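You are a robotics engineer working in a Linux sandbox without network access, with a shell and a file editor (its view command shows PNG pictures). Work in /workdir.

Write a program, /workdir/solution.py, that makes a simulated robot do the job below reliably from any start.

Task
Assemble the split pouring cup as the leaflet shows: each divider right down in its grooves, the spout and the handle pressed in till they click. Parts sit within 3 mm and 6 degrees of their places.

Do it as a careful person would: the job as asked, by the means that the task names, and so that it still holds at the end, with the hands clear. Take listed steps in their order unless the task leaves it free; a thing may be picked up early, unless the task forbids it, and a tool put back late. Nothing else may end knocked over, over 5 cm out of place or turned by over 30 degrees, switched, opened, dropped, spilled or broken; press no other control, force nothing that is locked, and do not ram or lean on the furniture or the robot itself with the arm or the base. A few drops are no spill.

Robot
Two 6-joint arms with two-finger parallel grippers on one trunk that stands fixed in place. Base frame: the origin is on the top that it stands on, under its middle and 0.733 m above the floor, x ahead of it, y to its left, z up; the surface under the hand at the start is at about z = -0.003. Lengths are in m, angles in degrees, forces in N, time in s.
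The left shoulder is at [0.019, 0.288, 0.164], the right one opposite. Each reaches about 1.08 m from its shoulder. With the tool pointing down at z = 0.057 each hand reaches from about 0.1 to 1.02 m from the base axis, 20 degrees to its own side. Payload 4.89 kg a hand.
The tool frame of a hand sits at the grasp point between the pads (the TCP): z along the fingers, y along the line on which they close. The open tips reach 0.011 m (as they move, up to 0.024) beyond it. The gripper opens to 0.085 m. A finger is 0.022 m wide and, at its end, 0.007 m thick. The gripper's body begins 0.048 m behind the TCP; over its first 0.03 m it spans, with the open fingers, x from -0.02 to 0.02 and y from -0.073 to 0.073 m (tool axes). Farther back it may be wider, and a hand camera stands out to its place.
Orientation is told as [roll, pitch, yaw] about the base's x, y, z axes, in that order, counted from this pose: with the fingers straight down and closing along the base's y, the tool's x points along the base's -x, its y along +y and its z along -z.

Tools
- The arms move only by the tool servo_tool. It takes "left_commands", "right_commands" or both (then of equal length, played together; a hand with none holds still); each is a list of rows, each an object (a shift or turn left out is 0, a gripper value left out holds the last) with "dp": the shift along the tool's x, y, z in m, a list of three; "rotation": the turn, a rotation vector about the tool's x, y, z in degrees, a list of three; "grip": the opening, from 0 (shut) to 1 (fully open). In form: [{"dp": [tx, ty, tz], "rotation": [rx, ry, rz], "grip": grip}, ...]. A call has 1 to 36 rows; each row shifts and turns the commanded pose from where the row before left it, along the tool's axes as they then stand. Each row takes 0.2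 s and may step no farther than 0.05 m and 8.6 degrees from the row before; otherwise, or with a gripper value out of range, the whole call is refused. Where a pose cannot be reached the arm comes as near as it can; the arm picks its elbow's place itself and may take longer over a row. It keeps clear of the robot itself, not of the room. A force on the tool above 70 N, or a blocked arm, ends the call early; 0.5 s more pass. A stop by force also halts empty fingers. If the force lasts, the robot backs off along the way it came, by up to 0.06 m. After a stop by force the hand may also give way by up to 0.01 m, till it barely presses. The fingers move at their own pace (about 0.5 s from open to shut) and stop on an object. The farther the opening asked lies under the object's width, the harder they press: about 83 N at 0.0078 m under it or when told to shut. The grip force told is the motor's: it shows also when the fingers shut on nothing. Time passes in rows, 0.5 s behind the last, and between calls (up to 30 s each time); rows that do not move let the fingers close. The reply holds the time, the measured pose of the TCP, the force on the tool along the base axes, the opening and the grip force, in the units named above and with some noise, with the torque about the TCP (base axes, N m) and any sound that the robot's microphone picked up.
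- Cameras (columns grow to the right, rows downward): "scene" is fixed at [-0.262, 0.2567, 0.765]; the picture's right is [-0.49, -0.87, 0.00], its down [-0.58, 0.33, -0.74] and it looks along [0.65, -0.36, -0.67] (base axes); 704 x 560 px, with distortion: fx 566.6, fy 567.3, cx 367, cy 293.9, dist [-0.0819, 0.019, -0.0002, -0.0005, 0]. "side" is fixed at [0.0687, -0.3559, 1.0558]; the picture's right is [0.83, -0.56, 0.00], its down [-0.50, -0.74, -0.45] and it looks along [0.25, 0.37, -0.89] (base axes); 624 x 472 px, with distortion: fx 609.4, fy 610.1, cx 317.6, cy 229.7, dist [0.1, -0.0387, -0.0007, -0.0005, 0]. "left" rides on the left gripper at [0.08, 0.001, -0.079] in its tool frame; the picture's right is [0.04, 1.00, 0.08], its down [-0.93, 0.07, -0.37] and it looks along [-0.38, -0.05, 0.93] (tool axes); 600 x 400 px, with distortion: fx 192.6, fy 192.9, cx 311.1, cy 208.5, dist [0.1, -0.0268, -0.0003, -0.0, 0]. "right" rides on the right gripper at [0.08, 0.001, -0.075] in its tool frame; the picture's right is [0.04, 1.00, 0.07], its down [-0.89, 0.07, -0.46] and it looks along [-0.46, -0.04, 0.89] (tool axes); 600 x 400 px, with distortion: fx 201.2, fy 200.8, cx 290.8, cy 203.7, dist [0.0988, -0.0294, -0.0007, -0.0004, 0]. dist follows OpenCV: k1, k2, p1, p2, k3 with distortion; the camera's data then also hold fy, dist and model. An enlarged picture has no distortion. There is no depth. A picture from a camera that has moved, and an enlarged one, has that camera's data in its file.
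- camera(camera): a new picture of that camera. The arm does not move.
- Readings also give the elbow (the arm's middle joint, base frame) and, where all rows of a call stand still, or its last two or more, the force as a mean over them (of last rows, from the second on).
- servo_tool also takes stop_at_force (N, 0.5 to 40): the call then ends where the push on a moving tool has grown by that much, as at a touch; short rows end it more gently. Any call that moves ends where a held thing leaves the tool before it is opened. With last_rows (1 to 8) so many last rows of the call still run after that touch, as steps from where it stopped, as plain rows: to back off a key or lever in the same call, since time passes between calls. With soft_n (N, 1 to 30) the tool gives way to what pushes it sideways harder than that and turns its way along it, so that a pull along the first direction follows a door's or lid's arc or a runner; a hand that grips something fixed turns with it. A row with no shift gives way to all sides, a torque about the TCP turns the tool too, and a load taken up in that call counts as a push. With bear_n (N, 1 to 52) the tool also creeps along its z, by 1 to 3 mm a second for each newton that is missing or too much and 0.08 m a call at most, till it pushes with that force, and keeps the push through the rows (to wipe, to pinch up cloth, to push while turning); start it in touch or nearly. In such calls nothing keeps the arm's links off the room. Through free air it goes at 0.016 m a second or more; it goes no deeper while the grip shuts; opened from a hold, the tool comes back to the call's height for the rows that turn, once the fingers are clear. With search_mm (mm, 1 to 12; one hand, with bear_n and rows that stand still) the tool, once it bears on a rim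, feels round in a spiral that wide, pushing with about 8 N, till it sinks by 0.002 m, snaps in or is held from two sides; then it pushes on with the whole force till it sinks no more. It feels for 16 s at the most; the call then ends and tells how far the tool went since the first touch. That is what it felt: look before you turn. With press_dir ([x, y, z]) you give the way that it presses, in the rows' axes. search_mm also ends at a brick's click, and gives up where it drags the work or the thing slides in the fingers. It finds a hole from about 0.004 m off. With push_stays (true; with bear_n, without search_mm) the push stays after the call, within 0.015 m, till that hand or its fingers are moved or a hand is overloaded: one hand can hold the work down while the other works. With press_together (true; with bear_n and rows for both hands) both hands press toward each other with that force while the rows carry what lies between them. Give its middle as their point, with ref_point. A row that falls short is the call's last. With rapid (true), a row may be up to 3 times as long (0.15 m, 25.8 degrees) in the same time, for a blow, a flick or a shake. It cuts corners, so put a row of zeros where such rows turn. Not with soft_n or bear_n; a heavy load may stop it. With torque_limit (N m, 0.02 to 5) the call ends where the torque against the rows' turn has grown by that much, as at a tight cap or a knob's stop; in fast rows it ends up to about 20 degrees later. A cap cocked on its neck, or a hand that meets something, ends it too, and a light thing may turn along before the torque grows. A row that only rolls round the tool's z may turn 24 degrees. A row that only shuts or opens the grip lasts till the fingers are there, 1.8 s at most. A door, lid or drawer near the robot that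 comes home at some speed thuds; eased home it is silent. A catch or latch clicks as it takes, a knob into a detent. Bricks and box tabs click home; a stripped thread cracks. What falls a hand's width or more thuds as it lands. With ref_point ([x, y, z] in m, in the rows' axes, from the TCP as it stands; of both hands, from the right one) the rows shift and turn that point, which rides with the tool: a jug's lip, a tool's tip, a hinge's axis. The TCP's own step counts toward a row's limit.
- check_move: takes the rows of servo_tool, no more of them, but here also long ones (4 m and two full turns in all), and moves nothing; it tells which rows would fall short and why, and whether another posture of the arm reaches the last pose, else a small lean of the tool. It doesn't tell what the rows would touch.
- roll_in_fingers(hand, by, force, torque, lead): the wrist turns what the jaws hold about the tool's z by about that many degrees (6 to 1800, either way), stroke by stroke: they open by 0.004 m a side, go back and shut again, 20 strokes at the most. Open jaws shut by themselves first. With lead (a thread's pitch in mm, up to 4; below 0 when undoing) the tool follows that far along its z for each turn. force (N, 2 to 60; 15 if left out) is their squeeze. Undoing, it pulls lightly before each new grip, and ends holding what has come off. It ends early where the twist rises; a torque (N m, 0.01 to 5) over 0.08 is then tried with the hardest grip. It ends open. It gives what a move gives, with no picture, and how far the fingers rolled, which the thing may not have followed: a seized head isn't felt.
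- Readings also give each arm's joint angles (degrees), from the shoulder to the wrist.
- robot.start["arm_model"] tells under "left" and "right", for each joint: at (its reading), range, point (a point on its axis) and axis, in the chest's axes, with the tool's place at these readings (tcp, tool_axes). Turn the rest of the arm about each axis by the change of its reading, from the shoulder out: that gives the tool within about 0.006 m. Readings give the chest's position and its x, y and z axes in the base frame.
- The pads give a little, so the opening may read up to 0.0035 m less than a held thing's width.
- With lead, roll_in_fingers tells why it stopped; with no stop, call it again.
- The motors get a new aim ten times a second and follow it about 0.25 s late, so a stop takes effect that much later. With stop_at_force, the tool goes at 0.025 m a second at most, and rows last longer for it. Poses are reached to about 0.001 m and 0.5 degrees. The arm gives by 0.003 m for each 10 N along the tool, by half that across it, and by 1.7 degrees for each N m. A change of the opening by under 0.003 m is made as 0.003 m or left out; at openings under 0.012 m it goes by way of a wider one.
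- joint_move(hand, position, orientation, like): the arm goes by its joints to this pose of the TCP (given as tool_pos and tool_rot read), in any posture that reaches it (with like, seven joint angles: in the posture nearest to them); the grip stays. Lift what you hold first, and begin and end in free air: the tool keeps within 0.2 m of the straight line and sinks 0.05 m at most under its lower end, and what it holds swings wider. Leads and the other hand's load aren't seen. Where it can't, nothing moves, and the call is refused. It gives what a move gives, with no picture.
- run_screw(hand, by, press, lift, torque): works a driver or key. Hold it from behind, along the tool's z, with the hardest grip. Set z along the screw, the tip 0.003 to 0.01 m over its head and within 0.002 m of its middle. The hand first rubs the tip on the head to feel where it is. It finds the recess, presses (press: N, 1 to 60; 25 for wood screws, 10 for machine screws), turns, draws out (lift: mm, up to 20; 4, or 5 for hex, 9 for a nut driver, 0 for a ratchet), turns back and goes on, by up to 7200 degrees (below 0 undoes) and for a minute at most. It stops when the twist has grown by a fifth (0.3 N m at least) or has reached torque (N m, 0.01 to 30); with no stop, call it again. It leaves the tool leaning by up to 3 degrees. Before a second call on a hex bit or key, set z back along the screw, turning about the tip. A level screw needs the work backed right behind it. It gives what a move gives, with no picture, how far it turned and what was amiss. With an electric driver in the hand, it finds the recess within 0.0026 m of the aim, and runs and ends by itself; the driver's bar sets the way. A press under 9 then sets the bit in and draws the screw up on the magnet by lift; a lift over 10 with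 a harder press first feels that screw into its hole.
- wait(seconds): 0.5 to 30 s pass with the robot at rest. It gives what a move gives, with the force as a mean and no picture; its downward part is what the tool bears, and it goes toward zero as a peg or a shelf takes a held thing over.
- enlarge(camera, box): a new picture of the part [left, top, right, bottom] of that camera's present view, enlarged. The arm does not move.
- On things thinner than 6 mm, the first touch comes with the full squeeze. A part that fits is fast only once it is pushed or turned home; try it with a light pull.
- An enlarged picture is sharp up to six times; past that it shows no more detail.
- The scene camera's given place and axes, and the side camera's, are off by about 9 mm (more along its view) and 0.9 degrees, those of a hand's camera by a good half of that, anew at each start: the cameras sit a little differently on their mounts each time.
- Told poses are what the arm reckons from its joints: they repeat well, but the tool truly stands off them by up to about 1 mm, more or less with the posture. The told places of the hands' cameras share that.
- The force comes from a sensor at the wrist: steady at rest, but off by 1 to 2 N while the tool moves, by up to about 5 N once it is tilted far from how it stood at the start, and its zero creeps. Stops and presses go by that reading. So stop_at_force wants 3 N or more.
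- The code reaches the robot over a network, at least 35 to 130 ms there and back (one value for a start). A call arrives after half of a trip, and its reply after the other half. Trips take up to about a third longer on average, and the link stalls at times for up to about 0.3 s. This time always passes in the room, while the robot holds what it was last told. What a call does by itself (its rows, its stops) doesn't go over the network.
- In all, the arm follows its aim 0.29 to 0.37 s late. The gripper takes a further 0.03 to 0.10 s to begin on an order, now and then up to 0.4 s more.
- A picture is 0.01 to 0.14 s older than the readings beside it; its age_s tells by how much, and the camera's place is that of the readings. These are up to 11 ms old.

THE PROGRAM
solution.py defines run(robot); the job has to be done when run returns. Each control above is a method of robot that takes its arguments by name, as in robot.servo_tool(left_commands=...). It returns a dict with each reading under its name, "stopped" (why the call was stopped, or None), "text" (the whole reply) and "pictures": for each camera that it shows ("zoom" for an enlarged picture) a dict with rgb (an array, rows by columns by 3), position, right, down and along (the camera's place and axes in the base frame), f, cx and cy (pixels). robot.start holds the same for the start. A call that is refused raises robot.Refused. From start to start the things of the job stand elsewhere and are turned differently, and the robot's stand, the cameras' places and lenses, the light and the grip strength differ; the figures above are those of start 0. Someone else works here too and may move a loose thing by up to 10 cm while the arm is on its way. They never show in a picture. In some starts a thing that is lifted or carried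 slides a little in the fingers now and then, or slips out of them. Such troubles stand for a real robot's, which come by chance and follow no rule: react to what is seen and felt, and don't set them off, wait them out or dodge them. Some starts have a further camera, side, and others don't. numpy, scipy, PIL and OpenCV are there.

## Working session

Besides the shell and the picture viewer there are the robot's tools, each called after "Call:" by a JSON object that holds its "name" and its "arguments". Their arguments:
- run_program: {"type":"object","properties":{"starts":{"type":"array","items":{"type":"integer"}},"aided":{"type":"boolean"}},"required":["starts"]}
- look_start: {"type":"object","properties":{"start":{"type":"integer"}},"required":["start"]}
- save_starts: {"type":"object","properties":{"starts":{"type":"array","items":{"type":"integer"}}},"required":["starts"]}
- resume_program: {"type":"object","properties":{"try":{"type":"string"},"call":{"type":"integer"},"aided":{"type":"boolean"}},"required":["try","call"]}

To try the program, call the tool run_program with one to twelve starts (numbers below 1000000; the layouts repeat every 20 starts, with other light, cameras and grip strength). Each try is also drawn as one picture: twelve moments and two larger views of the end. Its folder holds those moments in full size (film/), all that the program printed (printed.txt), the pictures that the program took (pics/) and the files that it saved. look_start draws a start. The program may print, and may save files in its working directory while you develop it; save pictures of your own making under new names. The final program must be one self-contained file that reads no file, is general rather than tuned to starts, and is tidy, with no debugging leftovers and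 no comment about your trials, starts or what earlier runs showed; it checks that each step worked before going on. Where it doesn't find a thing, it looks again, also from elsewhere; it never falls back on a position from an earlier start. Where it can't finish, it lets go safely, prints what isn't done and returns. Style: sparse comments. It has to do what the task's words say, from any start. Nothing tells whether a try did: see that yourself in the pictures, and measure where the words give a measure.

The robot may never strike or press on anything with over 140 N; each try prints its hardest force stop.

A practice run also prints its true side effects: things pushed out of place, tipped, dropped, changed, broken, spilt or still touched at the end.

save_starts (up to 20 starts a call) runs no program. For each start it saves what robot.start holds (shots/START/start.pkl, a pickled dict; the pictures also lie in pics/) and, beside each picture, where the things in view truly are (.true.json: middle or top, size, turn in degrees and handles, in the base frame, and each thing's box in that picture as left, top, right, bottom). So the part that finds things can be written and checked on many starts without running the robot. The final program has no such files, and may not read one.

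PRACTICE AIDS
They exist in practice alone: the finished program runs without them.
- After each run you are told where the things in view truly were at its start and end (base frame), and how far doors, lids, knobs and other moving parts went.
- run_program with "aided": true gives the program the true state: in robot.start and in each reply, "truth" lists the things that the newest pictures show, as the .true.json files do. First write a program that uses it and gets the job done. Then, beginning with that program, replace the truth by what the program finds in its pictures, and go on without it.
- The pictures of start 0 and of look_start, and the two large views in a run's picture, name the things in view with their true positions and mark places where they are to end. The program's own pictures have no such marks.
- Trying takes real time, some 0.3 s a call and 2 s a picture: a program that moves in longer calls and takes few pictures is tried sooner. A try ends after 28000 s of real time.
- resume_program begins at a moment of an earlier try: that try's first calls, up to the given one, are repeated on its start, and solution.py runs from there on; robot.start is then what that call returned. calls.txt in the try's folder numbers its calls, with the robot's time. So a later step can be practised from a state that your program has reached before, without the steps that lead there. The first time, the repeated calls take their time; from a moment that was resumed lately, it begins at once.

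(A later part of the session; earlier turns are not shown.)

```bash
cd /workdir && wc -l src/*.py && cat src/p8_job.py
```

```text
   36 src/dev.py
   13 src/devdrop.py
   40 src/devexp.py
    3 src/devrun.py
   98 src/p1_base.py
  207 src/p2_shapes.py
  212 src/p3_view.py
  156 src/p4_parts.py
  206 src/p5_robot.py
  235 src/p6_bench.py
  127 src/p7_terrain.py
  409 src/p8_job.py
 1742 total
# ---------------------------------------------------------------- the job

class Job:
    def __init__(self, robot):
        self.rig = Rig(robot)
        self.bench = Bench(self.rig)
        self.missed = []

    def approach(self, tool):
        near = tool @ pose(-RUN_UP * Z)
        return max(self.bench.aloft(near), near, key=height), near

    def seatings(self, hand, kind, held, seat):
        """(Effort, seat) for each way round that the part may go in."""
        seats = [seat, seat @ pose(turn=180 * Z)] if kind.is_divider else [seat]
        return cheapest((self.bench.effort(hand, self.bench.cup @ way @ inv(held)), way) for way in seats)

    def meetings(self, giver, kind, held, width):
        """(Effort, the part's pose, the other hand's grip) for each way to hand the part over."""
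        bench, options = self.bench, []
        for grip in kind.grips:
            giving, taking = inv(held)[:3, 2], grip.tool[:3, 2]
            angle = angle_between(giving, taking)
            fingers = place(inv(held @ grip.tool), gripper_points(round(width)))
            if not 60 < angle < 170 or clashes(fingers, grip.width, grip.opening, 2):
                continue
            up, left = -unit(giving + taking), giver.side * unit(taking - giving)
            upright = inv(from_axes(kind.middle, left, up))
            for yaw, level in itertools.product((0, -30, 30), (185, 240)):
                frame = bench.board @ pose((50, 0, level), yaw * Z) @ upright
                tools = frame @ inv(held), frame @ grip.tool
                if all(height(tool) > height(bench.aloft(tool)) + 10 for tool in tools):
                    effort = bench.effort(giver, tools[0]) + bench.effort(self.rig.other(giver), tools[1] @ pose(-70 * Z))
                    options.append((effort + grip.cost + (angle + abs(yaw) + level - 185) / 4, frame, grip))
        return cheapest(options)

    def choose_grasp(self, terrain, frame, seat, limit):
        """The best way to take the part in this pose whose hindrance is under the limit, or None."""
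        bench, kind, options, plans = self.bench, terrain.kind, [], []
        for grip in kind.grips + ([] if terrain.standing else kind.spare_grips):
            tool = frame @ grip.tool
            slant = 180 - tilt(tool)
            hindrance = terrain.hindrance(tool, grip.width, grip.opening) if slant < 65 else np.inf
            if hindrance < limit:
                tried = sum(np.abs((tool - old)[:3, 2:] * (20, 1)).max() < 6 for old in self.missed)
                options.append((grip.cost + slant + hindrance + 80 * tried, grip, tool))
        for (cost, grip, tool), hand in itertools.product(cheapest(options)[:24], self.rig.hands):
            held = inv(grip.tool)
            lifted = bench.aloft(tool, place(held, kind.corners))
            cost += bench.effort(hand, tool, lifted)
            sequels = cost < 600 and (self.seatings(hand, kind, held, seat) if grip in kind.grips
                                      else self.meetings(hand, kind, held, grip.width))
            if sequels:
                plans.append((cost + sequels[0][0], Grasp(hand, grip, tool), lifted))
        for cost, grasp, lifted in cheapest(plans)[:12]:
            hand, grip, tool = grasp; log('plan', cost, hand.name, grip in kind.grips, grip.width, 'hindrance', terrain.hindrance(tool, grip.width, grip.opening), place(grip.tool, tip_reach(grip.width) * Z), grip.tool[:3, 2], hand.yaw_and_lean(tool))
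            if cost < 700 and bench.reachable(grasp.hand, *self.approach(grasp.tool), grasp.tool, lifted):
                return grasp
        return None

    def squeeze(self, hand, grip):
        hand.grip(grip.width - 4.5)
        log('gripped', hand.name, hand.opening, grip.width, hand.force, hand.reading('grasp_force'))
        if abs(hand.opening - grip.width) > 1.1 + grip.width / 25 or hand.reading("grasp_force") < 10:
            raise Trouble("the grip missed")

    def close_on(self, hand, grip, tool):
        hand.settle(tool @ pose(-RUN_UP * Z))
        if hand.move(tool, step=3, touch=5) and (inv(tool) @ hand.pose)[2, 3] < -2.5:
            raise Trouble("the fingers met something on their way")
        self.squeeze(hand, grip)

    def leader(self, options):
        """(Hand, tool poses) for the best of these (cost, tool poses) that a hand can follow, or None."""
        plans = [(cost + self.bench.effort(hand, *tools[::3], tools[-1]), hand, tools)
                 for (cost, tools), hand in itertools.product(cheapest(options)[:40], self.rig.hands)
                 if np.ptp([hand.yaw_and_lean(tool)[0] for tool in tools]) < 200]
        for cost, hand, tools in cheapest(plans)[:6]:
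            log('touch', cost, hand.name, hand.yaw_and_lean(tools[0]), hand.yaw_and_lean(tools[-1]))
            if cost < 500 and self.bench.reachable(hand, self.bench.aloft(tools[0]), *tools):
                return hand, tools
        return None

    def land(self, hand, tool, opening, highest):
        """Comes down on what lies a few mm under the tips at this pose: the displacement to where they touch."""
        self.bench.overview = []
        hand.move(self.bench.aloft(tool), opening=opening)
        hand.settle(self.bench.aloft(tool))
        touched = hand.move(tool, step=4, touch=6) or hand.move(pose(-12 * Z) @ tool, step=1.2, touch=4)
        log('touched', touched, height(hand.pose) - height(tool))
        if not touched or lowest_point(hand.pose, opening) > highest:
            raise Trouble("the finger tips didn't land where they should")
        return pose((height(hand.pose) - height(tool)) * Z)

    def slide(self, terrain, goals, will_do=lambda frame: True):
        """Slides the part under the finger tips to a goal that will do: its new pose, or None if there is no way."""
        kind, opening = terrain.kind, 26 * terrain.kind.is_divider
        for path in terrain.slides(goals):
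            options = []
            for aside, yaw, pitch in itertools.product((0 * X, X, -X, Z, -Z), range(0, 360, 30), (0, 15)):
                spot = terrain.points[norm(kind.points - kind.points.mean(0) - 12 * aside, axis=1).argmin()]
                tools = [step @ tool_pose(spot + 8 * Z, yaw, pitch) @ pose(-tip_reach(opening) * Z) for step in path]
                tips = place(tools[-1], box(0, (-opening / 2 - 4, opening / 2 + 4), tip_reach(opening)))
                hindrance = max(terrain.hindrance(tool, opening) for tool in tools[::2])
                if hindrance < 1.3 * CLEAR and self.bench.inside_edge(tips).min() > 8:
                    options.append((hindrance + 15 * norm(aside) + pitch, tools))
            plan = options and will_do(path[-1] @ terrain.frame) and self.leader(options)
            if plan:
                hand, tools = plan
                down = self.land(hand, tools[0], opening, terrain.points[:, 2].max() + 4)
                hand.wipe([down @ tool for tool in tools], 6 if terrain.on_cup else 12)
                hand.move(pose(20 * Z) @ hand.pose, step=5)
                self.lift(hand)
                return path[-1] @ terrain.frame
        return None

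    def ferry(self, terrain, grips, will_do):
        """Nips a flat divider's tab with the very tips, which holds for a short way, and lays it where it will do."""
        bench, frame, opening = self.bench, terrain.frame, grips[0].opening
        nips = [pose(4 * Z) @ tool_pose((frame @ grip.tool)[:3, 3], heading(-(frame @ grip.tool)[:3, 0])) for grip in grips]
        nips = [nip for nip in nips if terrain.hindrance(nip, opening) < CLEAR]
        if not nips:
            return None
        up = pose((STAND_HEIGHT + 8 - terrain.level) * Z)
        body = place(up, np.vstack([terrain.outline] + placed(nips[0], gripper_shape(opening)[:-2])))
        for path in terrain.free_paths(body, terrain.shifts_to_block() + terrain.shifts_to_edge(), False):
            options = [(0, [nip] + [up @ step @ nip for step in path]) for nip in nips]
            plan = will_do(pose((10 - terrain.level) * Z) @ path[-1] @ frame) and self.leader(options)
            if plan:
                hand, tools = plan
                hand.move(pose(-2.5 * Z) @ self.land(hand, tools[0], opening, terrain.middle[2] + 3) @ tools[0])
                self.squeeze(hand, grips[0])
                hand.move(*tools[1:], step=15)
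                laid = pose(-terrain.level * Z) @ inv(up) @ tools[-1]
                on_block = norm((path[-1] @ pose(terrain.middle) - bench.cup)[:2, 3]) < 140
                hand.move(pose(18 * on_block * Z) @ laid, step=8)
                hand.let_go(8)
                self.lift(hand)
                return pose(-terrain.level * Z) @ path[-1] @ frame
        return None

    def rearrange(self, terrain, seat):
        """Brings the part to where it is easier to grip: its new pose, or None if there is no way."""
        def can_grip(frame):
            return self.choose_grasp(terrain, frame, seat, CLEAR)

        around = toward(np.arange(0, 360, 20))
        if not terrain.flat:
            return None if terrain.standing or terrain.on_cup else self.slide(terrain, 60 * around)
        if terrain.on_cup:
            return self.slide(terrain, 25 * around, can_grip)
        grips = [grip for grip in grips_at(tab_pinches((0,), (0,)), self.bench.scale) if tilt(terrain.frame @ grip.tool) > 90]
        frame = self.slide(terrain, terrain.shifts_to_edge(), can_grip) if terrain.level > -7 else None
        frame = self.ferry(terrain, grips, can_grip) if frame is None else frame
        if frame is None:
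            fingers = place(terrain.frame @ grips[0].tool, filled(gripper_shape(grips[0].opening + 8)[:-2], 25))
            frame = self.slide(terrain, SHIFTS[(terrain.crowding_by_shift(fingers)[1] < 0.05) & (norm(SHIFTS, axis=3) > 20)])
        return frame

    def find_grasp(self, kind, seat):
        """Finds such a part and, if need be, rearranges it till it can be gripped: (terrain, grasp)."""
        expected = None
        for _ in range(7):
            terrain = Terrain(self.bench, kind, self.bench.find(kind, expected))
            log('terrain', terrain.standing, terrain.slope, terrain.on_cup)
            patience = 2 if terrain.slope < 25 else 4
            limit = CLEAR if terrain.slope < 25 else 1.6 * CLEAR
            grasp = len(self.missed) < patience and self.choose_grasp(terrain, terrain.frame, seat, limit)
            expected = None if grasp else self.rearrange(terrain, seat)
            if expected is None:
                grasp = grasp or self.choose_grasp(terrain, terrain.frame, seat, 2 * CLEAR)
            if grasp:
                return terrain, grasp
            self.missed = []
        raise Lost(f"the {kind.name} can't be gripped where it lies")

    def pick_up(self, kind, seat):
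        """Finds such a part and lifts it: (the hand, its grip)."""
        terrain, (hand, grip, tool) = self.find_grasp(kind, seat)
        frame, floor, _ = terrain.found
        hand.move(*self.approach(tool), opening=grip.opening)
        self.missed.append(tool)
        view = hand.look(terrain.points, 10)
        dev_fit('pre', [view], kind, frame, match_part(view, kind, frame, 3, floor).share(frame, within=2), self.bench.board)
        if match_part(view, kind, frame, 3, floor).share(frame, within=2) < 0.25:
            raise (CupMoved if terrain.standing else Trouble)(f"the {kind.name} has moved")
        self.close_on(hand, grip, tool)
        held = inv(hand.pose) @ frame
        log('way out', terrain.way_out(tool))
        if hand.move(pose(terrain.way_out(tool)) @ tool, step=5, touch=10):
            raise Trouble(f"the {kind.name} sticks")
        self.missed, hand.holding = [], Hold(kind, held)
        self.lift(hand)
        return hand, grip

    def lift(self, hand):
        goal = self.bench.aloft(hand.pose, hand.load)
        if height(goal) > height(hand.pose) + 2:
            hand.move(goal, step=GENTLY)

    def carry(self, hand, goal):
        way = [max(self.bench.aloft(tool, hand.load), tool, key=height) for tool in hand.route([goal], GENTLY)[3:-1:3]]
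        hand.move(*way, goal, step=GENTLY)

    def hand_over(self, giver):
        taker, (kind, held) = self.rig.other(giver), giver.holding
        for effort, frame, grip in self.meetings(giver, kind, held, giver.opening)[:30]:
            posts = [frame @ grip.tool @ pose((0, aside, -90)) for aside in (-55, 55)]
            log('meeting', effort, height(frame), giver.yaw_and_lean(frame @ inv(held)), taker.yaw_and_lean(frame @ grip.tool))
            if effort < 500 and self.rig.can_move({giver: [frame @ inv(held)], taker: posts + [frame @ grip.tool]}):
                break
        else:
            raise Trouble("the hands can't meet")
        self.carry(giver, frame @ inv(held))
        views = []
        for post in posts:
            taker.move(post, opening=85)
            views.append(taker.look(place(frame, kind.corners), 20))
        views.append(giver.look(place(frame, kind.corners), 15))
        frame, shares = locate_part(views, kind, [giver.pose @ held])
        dev_fit('meet', views, kind, frame, shares, giver.pose @ held)
        if shares.mean() < 0.35:
            raise Trouble(f"the {kind.name} isn't seen in the hand")
        taker.move(frame @ grip.tool @ pose(-RUN_UP * Z), step=GENTLY, opening=grip.opening)
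        self.close_on(taker, grip, frame @ grip.tool)
        taker.holding = Hold(kind, inv(taker.pose) @ frame)
        giver.let_go(12)
        giver.move(giver.pose @ pose(-60 * Z), step=12)
        giver.move(pose(80 * (Z + giver.side * self.bench.board[:3, 1])) @ giver.pose, leeway=60)
        self.bench.rest(giver)
        return taker

    def measure_held(self, hand, turning):
        """The other hand views the held part together with the cup, so that its own errors cancel."""
        kind, held = hand.holding
        for turns in ((0,), (0, -25, 25), (0, -50, -25, 25, 50)):
            views = self.bench.watch(self.rig.other(hand), place(hand.pose @ held, kind.corners))
            tips = hand.pose @ pose(18 * Z)
            guesses = [tips @ pose(turn=turn * Y) @ inv(tips) @ hand.pose @ held for turn in turns]
            frame, shares = locate_part(views, kind, guesses)
            dev_fit('held', views, kind, frame, shares, hand.pose @ held)
            if shares.min() > 0.45:
                hand.holding = Hold(kind, inv(hand.pose) @ frame)
                if not self.bench.refit_cup(views, placed(frame, kind.shape), turning):
                    raise CupMoved("the cup isn't where it was")
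                return
        raise Trouble(f"the {kind.name} isn't seen in the hand")

    def rise_over(self, hand, home):
        return (hand.pose - home)[:3, 3] @ self.bench.cup[:3, 2]

    def push_home(self, hand, kind, home):
        """Pushes down step by step till the part clicks or stands firm."""
        start, idle, up = hand.pose, hand.force, self.bench.cup[:3, 2]
        for depth in np.arange(2.5, kind.depth + 20, 2.5):
            rise = self.rise_over(hand, home)
            limit = 55 if not kind.is_divider else 25 if rise > 1.5 else 10
            if self.rig.clicked or rise < -3 or (hand.force - idle) @ up > limit:
                break
            hand.move(pose(-depth * up) @ start, touch=30)
            log('  push', depth, self.rise_over(hand, home), hand.force)
        hand.move(hand.pose)

    def put_in(self, hand, seat):
        bench, kind = self.bench, hand.holding.kind
        seat = self.seatings(hand, kind, hand.holding.held, seat)[0][1]

        def tool(rise, aside=0 * Z):
            return bench.cup @ seat @ pose(rise * Z + aside) @ inv(hand.holding.held)

        for aside in 1.5 * np.array([0 * Y, 0 * Y, Y, -Y, X, -X]):
            self.carry(hand, bench.aloft(tool(kind.depth), hand.load))
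            self.measure_held(hand, turning=True)
            hand.move(tool(kind.depth + 24), step=GENTLY)
            hand.settle(tool(kind.depth + 9))
            self.measure_held(hand, turning=False)  # this low, the hand shades the sockets
            hand.settle(tool(kind.depth + 4, aside))
            short = kind.depth - lowest_point(inv(hand.holding.held), hand.opening) if kind.is_divider else 0
            hand.move(tool(short + 3 if short > 1 else -2, aside), step=2.5 if kind.is_divider else 1.5, touch=5)
            log('down', short, self.rise_over(hand, tool(0)), hand.force)
            if self.rise_over(hand, tool(0)) < kind.depth - 6:
                break
            hand.move(pose(10 * Z) @ hand.pose, step=5)
        else:
            raise Trouble(f"the {kind.name} doesn't go in")
        if short <= 1:  # else the fingers would meet the rim, and the divider slides the rest of the way
            self.push_home(hand, kind, tool(0))
        hand.let_go(3.5)
        hand.move(hand.pose @ pose(-10 * Z), step=3)
        hand.move(hand.pose @ pose(-25 * Z), step=5, opening=hand.opening + 4)
        hand.move(pose(85 * Z) @ hand.pose)

    def press_from_above(self, hand, kind, seat, rise):
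        home = tool_pose(place(self.bench.cup @ seat, kind.crown) + tip_reach(0) * Z, self.bench.yaw)
        hand.move(pose((rise + 60) * Z) @ home, pose((rise + 10) * Z) @ home, step=GENTLY, opening=0)
        hand.move(pose(-2 * Z) @ home, step=2, touch=5)
        self.push_home(hand, kind, home)
        hand.move(pose(100 * Z) @ hand.pose, step=GENTLY)

    def rise_in_seat(self, watcher, kind, seat):
        """How far above its end position the part stands in its seat; None if it isn't there."""
        bench = self.bench
        views = bench.watch(watcher, place(bench.cup @ seat, kind.corners))
        bench.refit_cup(views, placed(bench.cup @ seat, kind.shape), turning=kind.is_divider, least=0.7)
        goal = bench.cup @ seat
        floor = height(bench.cup) - 3 if kind.colour else -np.inf
        frame, shares = locate_part(views, kind, [goal], floor)
        dev_fit('seated', views, kind, frame, shares, goal)
        offset = place(inv(goal) @ frame, kind.crown) - kind.crown
        near = norm(offset[:2]) < (3 if kind.is_divider else 7) and norm(turn_of(inv(goal) @ frame)) < 12
        return offset[2] if near and shares.mean() > 0.35 else None

    def right_cup(self):
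        """Takes the tipped cup by a socket and stands it upright between its blocks."""
        bench = self.bench
        home = pose(place(bench.board, bench.scale * CUP_HEIGHT * Z), heading(bench.cup[:3, 0]) * Z)
        _, hand, grip = cheapest((bench.effort(hand, bench.cup @ grip.tool), hand, grip)
                                 for hand in self.rig.hands for grip in grips_at([SOCKET_PINCH], bench.scale))[0]
        bench.rest(self.rig.other(hand))
        hand.move(*self.approach(bench.cup @ grip.tool), opening=grip.opening)
        self.close_on(hand, grip, bench.cup @ grip.tool)
        hand.move(pose(25 * Z) @ hand.pose, pose(25 * Z) @ home @ grip.tool, step=3, touch=15)
        hand.move(pose(-4 * Z) @ home @ grip.tool, step=1.5, touch=5)
        hand.let_go(10)
        hand.move(pose(120 * Z) @ hand.pose, step=10)
        if not bench.refit_cup(bench.watch(self.rig.other(hand), home[None, :3, 3]), [], False, home):
            raise CupMoved("the cup isn't where it was put")

    def set_down(self, hand):
        """Lays what the hand holds on the free board in front of the cup."""
        bench = self.bench
        bench.rest(self.rig.other(hand))
        tool = tool_pose((0, 0, 0), bench.yaw)
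        tool = bench.aloft(pose(place(bench.board, -130 * X) - place(tool, hand.load.mean(0))) @ tool, hand.load)
        drop = place(tool, hand.load)[:, 2].min() - height(bench.board)
        self.carry(hand, tool)
        hand.move(pose(-(drop + 8) * Z) @ tool, step=4, touch=4)
        hand.let_go(20)
        self.lift(hand)

    def clear_hands(self):
        """Leaves both hands empty and out of the way."""
        for hand in self.rig.hands:
            if not hand.holding or hand.opening < 1 or hand.reading("grasp_force") < 5:
                hand.let_go(6)
                hand.move(hand.pose @ pose(-RUN_UP * Z), step=10, leeway=RUN_UP)
        for hand in sorted(self.rig.hands, key=lambda hand: bool(hand.holding)):
            self.lift(hand)
            if hand.holding:
                self.set_down(hand)
            self.bench.rest(hand)

    def recover(self, trouble):
        self.clear_hands()
        self.bench.overview = []
        if isinstance(trouble, CupMoved):
            self.bench.survey_cup()

    def install(self, kind, seat):
        hand, pressed, trouble, rightings = None, False, None, 0
        for _ in range(20):
            try:
                if trouble:
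                    trouble = self.recover(trouble)
                rise = self.rise_in_seat(self.rig.other(hand), kind, seat) if hand else None
                if tilt(self.bench.cup) > 1.5 and rightings < 3:
                    rightings += 1
                    self.right_cup()
                elif rise is None:
                    hand, pressed, self.rig.clicked = None, False, False
                    hand, grip = self.pick_up(kind, seat)
                    if grip not in kind.grips:
                        hand = self.hand_over(hand)
                    dev_drop(self, hand, seat)
                    self.put_in(hand, seat)
                elif rise > 2 or not (kind.is_divider or pressed or self.rig.clicked):
                    self.rig.clicked = False
                    self.press_from_above(hand, kind, seat, rise)
                    pressed = True
                else:
                    return self.bench.seated.append((kind, seat))
            except Trouble as new:
                trouble = new
                print(f"{kind.name}: {trouble}")
                log('TROUBLE', trouble)
        raise Lost(f"the {kind.name} didn't stay in its place")

    def withdraw(self):
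        for _ in range(3):
            try:
                return self.clear_hands()
            except (Trouble, self.rig.robot.Refused) as trouble:
                print(f"While withdrawing: {trouble}")


def run(robot):
    job = Job(dev_robot(robot))
    bench = job.bench
    try:
        bench.survey_cup()
        for kind, seat in dev_steps(leaflet_steps(bench.scale)):
            job.install(kind, seat)
        print("The cup is assembled.")
    except (Trouble, Lost, robot.Refused) as trouble:
        undone = [kind.name for kind, _ in leaflet_steps(1)[len(bench.seated):]]
        print(f"Stopped: {trouble}. Not in place: {', '.join(undone)}.")
        log('LOST', trouble)
    if bench.cup is not None:
        job.withdraw()
```

```bash
cd /workdir && cat src/p1_base.py src/p2_shapes.py
```

```text
"""Assembles the split pouring cup.

Lengths are in mm and angles in degrees. A pose is a 4 x 4 matrix, in the base frame unless named otherwise.
"""
import copy
import itertools
from collections import namedtuple
from functools import cached_property, lru_cache

import cv2
import numpy as np
from numpy.linalg import inv, norm
from scipy.ndimage import distance_transform_edt, grey_erosion, label, map_coordinates
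from scipy.optimize import least_squares, minimize
from scipy.spatial import ConvexHull
from scipy.spatial.transform import Rotation

X, Y, Z = np.eye(3)
DOWN = np.diag([-1.0, 1.0, -1.0, 1.0])


class Trouble(Exception):
    """A step didn't work; it may be tried again."""


class CupMoved(Trouble):
    pass


class Lost(Exception):
    """The job can't go on."""


Find = namedtuple("Find", "frame floor views")
Hold = namedtuple("Hold", "kind held")
Grasp = namedtuple("Grasp", "hand grip tool")


def cheapest(options):
    return sorted(options, key=lambda option: option[0])


# ---------------------------------------------------------------- poses

def pose(at=(0, 0, 0), turn=(0, 0, 0)):
    result = np.eye(4)
    result[:3, :3] = cv2.Rodrigues(np.radians(np.asarray(turn, float)))[0]
    result[:3, 3] = at
    return result


def place(frame, points):
    return np.asarray(points, float) @ frame[:3, :3].T + frame[:3, 3]


def from_axes(at, y, z):
    result = pose(at)
    result[:3, :3] = np.stack([np.cross(y, z), y, z], 1)
    return result


def height(frame):
    return frame[2, 3]


def tilt(frame):
    return angle_between(frame[:3, 2], Z)


def turn_of(frame):
    return Rotation.from_matrix(frame[:3, :3]).as_rotvec(degrees=True)


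def unit(vectors):
    return vectors / np.maximum(norm(vectors, axis=-1, keepdims=True), 1e-9)


def heading(vector):
    return np.degrees(np.arctan2(vector[1], vector[0]))


def toward(yaw):
    yaw = np.radians(yaw)
    return np.stack([np.cos(yaw), np.sin(yaw), 0 * yaw], -1)


def angle_between(a, b):
    return np.degrees(np.arccos(np.clip(unit(a) @ unit(b), -1, 1)))


def wrap(angle):
    return (angle + 180) % 360 - 180


def tool_pose(at, yaw, pitch=0):
    return pose(at, yaw * Z) @ pose(turn=pitch * Y) @ DOWN


# ---------------------------------------------------------------- shapes
# A shape is a list of convex pieces at nominal size; the kit's scale is measured on the cup.
# The cup's frame lies in the middle of its rim, with y toward the handle's socket.

RIM_OUT, RIM_IN, CUP_HEIGHT, CUP_DEPTH = 50.25, 47.45, 76.0, 72.2
SOCKET_DROP, SOCKET_END, SOCKET_HOLE, SOCKET_WALL, SPOUT_SOCKET, HANDLE_SOCKET = 3.6, 66.0, 58.0, 4.05, 12.35, 10.4
GROOVE_PITCH, TAB_TOP, PEG_LENGTH, BOARD_THICKNESS, STAND_HEIGHT = 15.7, 90.3, 19.0, 15.0, 28.0


def lattice(*axes):
    return np.stack(np.meshgrid(*axes, indexing="ij"), -1).astype(float)


def box(xs, ys, zs):
    return lattice(xs, ys, zs).reshape(-1, 3)


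def loft(*levels):
    """The hull of centred rectangles, each given as (half length, half width, height)."""
    return np.vstack([box((-x, x), (-y, y), z) for x, y, z in levels])


def rounded_box(xs, ys, zs, cut=1.65):
    spans = np.array([xs, ys, zs], float)
    return np.vstack([box(*(spans + np.outer(1 - axis, (cut, -cut)))) for axis in (X, Y, Z)])


def placed(frame, shape):
    return [place(frame, piece) for piece in shape]


def filled(shape, spacing):
    """Points all through the shape."""
    points = []
    for piece in shape:
        grid = box(*(np.linspace(a, b, int((b - a) / spacing) + 2) for a, b in zip(piece.min(0), piece.max(0))))
        faces = ConvexHull(piece).equations
        points += [piece, grid[(grid @ faces[:, :3].T + faces[:, 3]).max(1) < 0.1]]
    return np.vstack(points)


def cup_edges():
    """Points on the outline of the cup's bright top faces, and the way into the face from each."""
    ring = toward(np.arange(0, 360, 3.0))
    free = ring[np.abs(ring[:, 0]) > 0.28]
    points, inward = [RIM_OUT * free, RIM_IN * ring], [-free, ring]
    for side, half in ((-1, SPOUT_SOCKET), (1, HANDLE_SOCKET)):
        hole = half - SOCKET_WALL
        across, outside, inside = np.linspace(-0.85, 0.85, 8), np.linspace(53, 65, 10), np.linspace(55.4, 60.3, 8)
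        for xs, ys, way in ((half * across, SOCKET_END, -Y), (half, outside, -X), (-half, outside, X),
                            (hole * across, 54.3, -Y), (hole * across, 61.5, Y), (hole, inside, X), (-hole, inside, -X)):
            points.append(box(xs, side * ys, -SOCKET_DROP))
            inward.append(np.tile(way * (1, side, 1), (len(points[-1]), 1)))
    return np.vstack(points), np.vstack(inward)


CUP_POINTS, CUP_INWARD = cup_edges()
CUP_SHAPE = [np.vstack([RIM_OUT * toward(np.arange(0, 360, 15)) - drop * Z for drop in (0, CUP_HEIGHT)]),
             box((-SPOUT_SOCKET, SPOUT_SOCKET), (-SOCKET_END, SOCKET_END), (-28, -SOCKET_DROP))]


def cup_solid():
    """Points all through the cup's wall and sockets."""
    points = filled(CUP_SHAPE, 2)
    return points[norm(points[:, :2], axis=1) > RIM_IN - 1]


CUP_SOLID = cup_solid()
CUP_BLOCKS = filled([place(pose(turn=yaw * Z), box((52, 70), (-13, 13), (0, 20))) for yaw in range(0, 360, 90)], 2)


def tip_reach(opening):
    """How far the finger tips stand beyond the TCP."""
    return np.interp(opening, (0, 15, 38, 50, 65, 75, 85), (24, 24, 23, 21.5, 18.3, 15.2, 11))


def gripper_shape(opening):
    gap, tip = opening / 2, tip_reach(opening)
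    pad = box((-11, 11), (gap, gap + 7.5), (tip - 38, tip))
    back = box((-7.5, 7.5), (gap + 7, gap + 14), (tip - 38, tip - 7))
    knuckle = np.vstack([box((-14, 14), (gap, gap + 17), tip - 38), box((-20, 20), (gap, gap + 36), tip - 54)])
    link = np.vstack([box((-20, 20), (gap, gap + 36), tip - 54), box((-20, 20), (gap / 2, 52 + gap / 2), -60)])
    body, camera = box((-38, 38), (-45, 45), (-290, -60)), box((38, 108), (-30, 30), (-110, -70))
    return [piece * (1, side, 1) for side in (-1, 1) for piece in (pad, back, knuckle, link)] + [body, camera]


@lru_cache
def gripper_points(*openings):
    shapes = [gripper_shape(opening) for opening in openings]
    return np.vstack([filled(shape[:-2], 7) for shape in shapes] + [filled(shapes[0][-2:], 18)])


def clashes(points, width, opening, margin):
    """How many of these points, in the tool's frame, the gripper meets as it closes from opening to width."""
    met = np.zeros(len(points), bool)
    for shut, wide in zip(gripper_shape(width + 2 * margin + 1), gripper_shape(opening)):
        swept = np.vstack([shut, wide])
        met |= ((points > swept.min(0) - margin) & (points < swept.max(0) + margin)).all(1)
    return met.sum()


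# ---------------------------------------------------------------- the kit

Colour = namedtuple("Colour", "hues channels vivid")
YELLOW, BLUE = Colour((24, 90), "gb", (0.34, 0.6)), Colour((200, 270), "br", (0.25, 0.25))
RED, GREEN = Colour((-50, 28), "rg", (0.44, 0.55)), Colour((110, 199), "gr", (0.25, 0.25))

# A place to pinch a part: the fingers close along across, come along way, and reach past the point by a depth.
Pinch = namedtuple("Pinch", "point across way width depths leans cost", defaults=[0])


class Grip:
    """One way to hold a part, as the tool's pose in the part's frame."""

    def __init__(self, pinch, scale, depth, lean, roll):
        self.width = scale * pinch.width
        self.opening = min(self.width + (8 if self.width < 3 else 12), 85)
        self.cost = pinch.cost + 4 * (pinch.depths[0] - depth) + 15 * abs(lean) / max(*np.abs(pinch.leans), 1)
        frame = from_axes(scale * np.array(pinch.point), pinch.across, pinch.way)
        self.tool = frame @ pose(turn=lean * Y) @ pose((depth - tip_reach(self.width)) * Z, roll * Z)


def grips_at(pinches, scale):
    return [Grip(pinch, scale, *way) for pinch in pinches for way in itertools.product(pinch.depths, pinch.leans, (0, 180))]


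def lowest_point(tool, opening):
    return place(tool, np.vstack(gripper_shape(opening)))[:, 2].min()


class Kind:
    """A kind of part. It goes in along its -z, held by one of its grips; spare grips only serve to pick it up."""

    def __init__(self, name, scale, shape, colour, pinches, spare_pinches, depth, crown):
        self.name, self.colour, self.vivid = name, colour, colour and colour.vivid[0]
        self.is_divider = "divider" in name
        self.depth, self.crown = scale * depth, scale * np.array(crown)
        self.shape = [scale * piece for piece in shape]
        self.corners, self.points = np.vstack(self.shape), filled(self.shape, 4)
        self.middle = (self.corners.min(0) + self.corners.max(0)) / 2
        self.grips = [grip for grip in grips_at(pinches, scale) if lowest_point(grip.tool, grip.width) > self.depth - 45]
        self.spare_grips = [grip for grip in grips_at(spare_pinches, scale)
                            if not clashes(place(inv(grip.tool), self.points), grip.width, grip.opening, 0.5)]

    def nudge(self, x):
        return pose(self.middle + x[:3], x[3:]) @ pose(-self.middle)


def tab_pinches(depths, leans, cost=0):
    return [Pinch((0, 0, 85), X, side * Y, 29.6, depths, leans, cost) for side in (-1, 1)]


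def divider(name, scale, width, colour):
    half = width / 2
    shape = [loft((half - 3, 0.5, 0), (half, 1.2, 3.3), (half, 1.2, CUP_DEPTH)),
             loft((15.1, 1.2, CUP_DEPTH - 1), (13.2, 1.2, TAB_TOP - 2.8), (10.8, 1.2, TAB_TOP))]
    wide, slight = (-50, -25, 0, 25, 50), (-20, 0, 20)
    pinches = [Pinch((0, 0, 83), Y, -Z, 2.4, (8.5, 0), (-15, 0, 15))]
    spares = [Pinch((0, 0, 6), Y, Z, 2.4, (12,), wide)] + tab_pinches((12, 7, 4), slight, 30)
    for side in (-1, 1):
        pinches += [Pinch((side * (half - 6), 0, z), side * Y, -Z, 2.4, (8,), leans, cost)
                    for z, leans, cost in ((66, (0, 25, 50), 40), (52, (45, 65), 60))]
        spares += [Pinch((side * (half - 6), 0, z), Y, -side * X, 2.4, (12,), wide) for z in (10, 30, 50)]
        spares += [Pinch((x * end, 0, CUP_DEPTH / 2), Z, side * Y, CUP_DEPTH, (16, 11, 6), slight)
                   for x in (29, 38) for end in (-1, 1) if x < half]
        spares += [Pinch((0, 0, z), X, side * Y, width, (16, 11, 6), slight) for z in (14, 36, 58) if width < 72]
        spares += [Pinch((0, side * 8, 83), X, -Z, 29.4, (7,), (0,), 60)]
    return Kind(f"{name} divider", scale, shape, colour, pinches, spares, CUP_DEPTH, (0, 0, TAB_TOP))


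def peg(half):
    return loft((1.5, half - 1.3, -PEG_LENGTH), (2.8, half, 2.5 - PEG_LENGTH), (2.8, half, 1))


def spout(scale):
    rear, knee, nose = (-7, 18.95, 17), (11.45, 18.95, 17), (32.1, 7.6, 7.5)
    floor = np.vstack([box(x, (-y, y), (0, 3.65)) for x, y, _ in (rear, knee, nose)])
    walls = [np.vstack([box(x, (side * y, side * (y - 2.8)), (1, z)) for x, y, z in ends])
             for side in (-1, 1) for ends in ((rear, knee), (knee, nose))]
    pinches = [Pinch((2, 0, 10.5), Y, -Z, 37.9, (6,), (-15, 0, 15))]
    spares = [Pinch((0, 0, -14), across, Z, width, (5, 2), range(-90, 91, 15)) for across, width in ((X, 5.6), (Y, 15.1))]
    return Kind("spout", scale, [peg(7.55), floor] + walls, GREEN, pinches, spares, PEG_LENGTH, (2, 0, 3.65))


def handle(scale):
    shape = [peg(5.75), rounded_box((-5.35, 39.6), (-7.45, 7.45), (0, 12)),
             rounded_box((28.6, 39.6), (-7.45, 7.45), (-54.85, 12))]
    pinches = [Pinch((10, 0, 6.5), Y, -Z, 14.9, (4.5,), (-15, 0, 15))]
    spares = [Pinch((34.1, 0, z), across, Z, width, (5, 2), range(-135, 136, 15))
              for across, width in ((X, 11), (Y, 14.9)) for z in (-30, -46)]
    return Kind("handle", scale, shape, None, pinches, spares, PEG_LENGTH, (2, 0, 12))


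SOCKET_PINCH = Pinch((0, SOCKET_END - 3, -10), X, -Z, 2 * HANDLE_SOCKET, (6,), (0,))


def leaflet_steps(scale):
    """The parts in the leaflet's order, each with its seat in the cup's frame."""
    steps = []
    for kind, grooves in ((divider("wide", scale, 94.3, YELLOW), (0,)),
                          (divider("medium", scale, 87.4, BLUE), (-1, 1)),
                          (divider("narrow", scale, 67.4, RED), (-2, 2))):
        steps += [(kind, pose(scale * (groove * GROOVE_PITCH * X - CUP_DEPTH * Z), 90 * Z)) for groove in grooves]
    return steps + [(kind, pose(scale * (side * SOCKET_HOLE * Y - SOCKET_DROP * Z), side * 90 * Z))
                    for kind, side in ((spout(scale), -1), (handle(scale), 1))]
```

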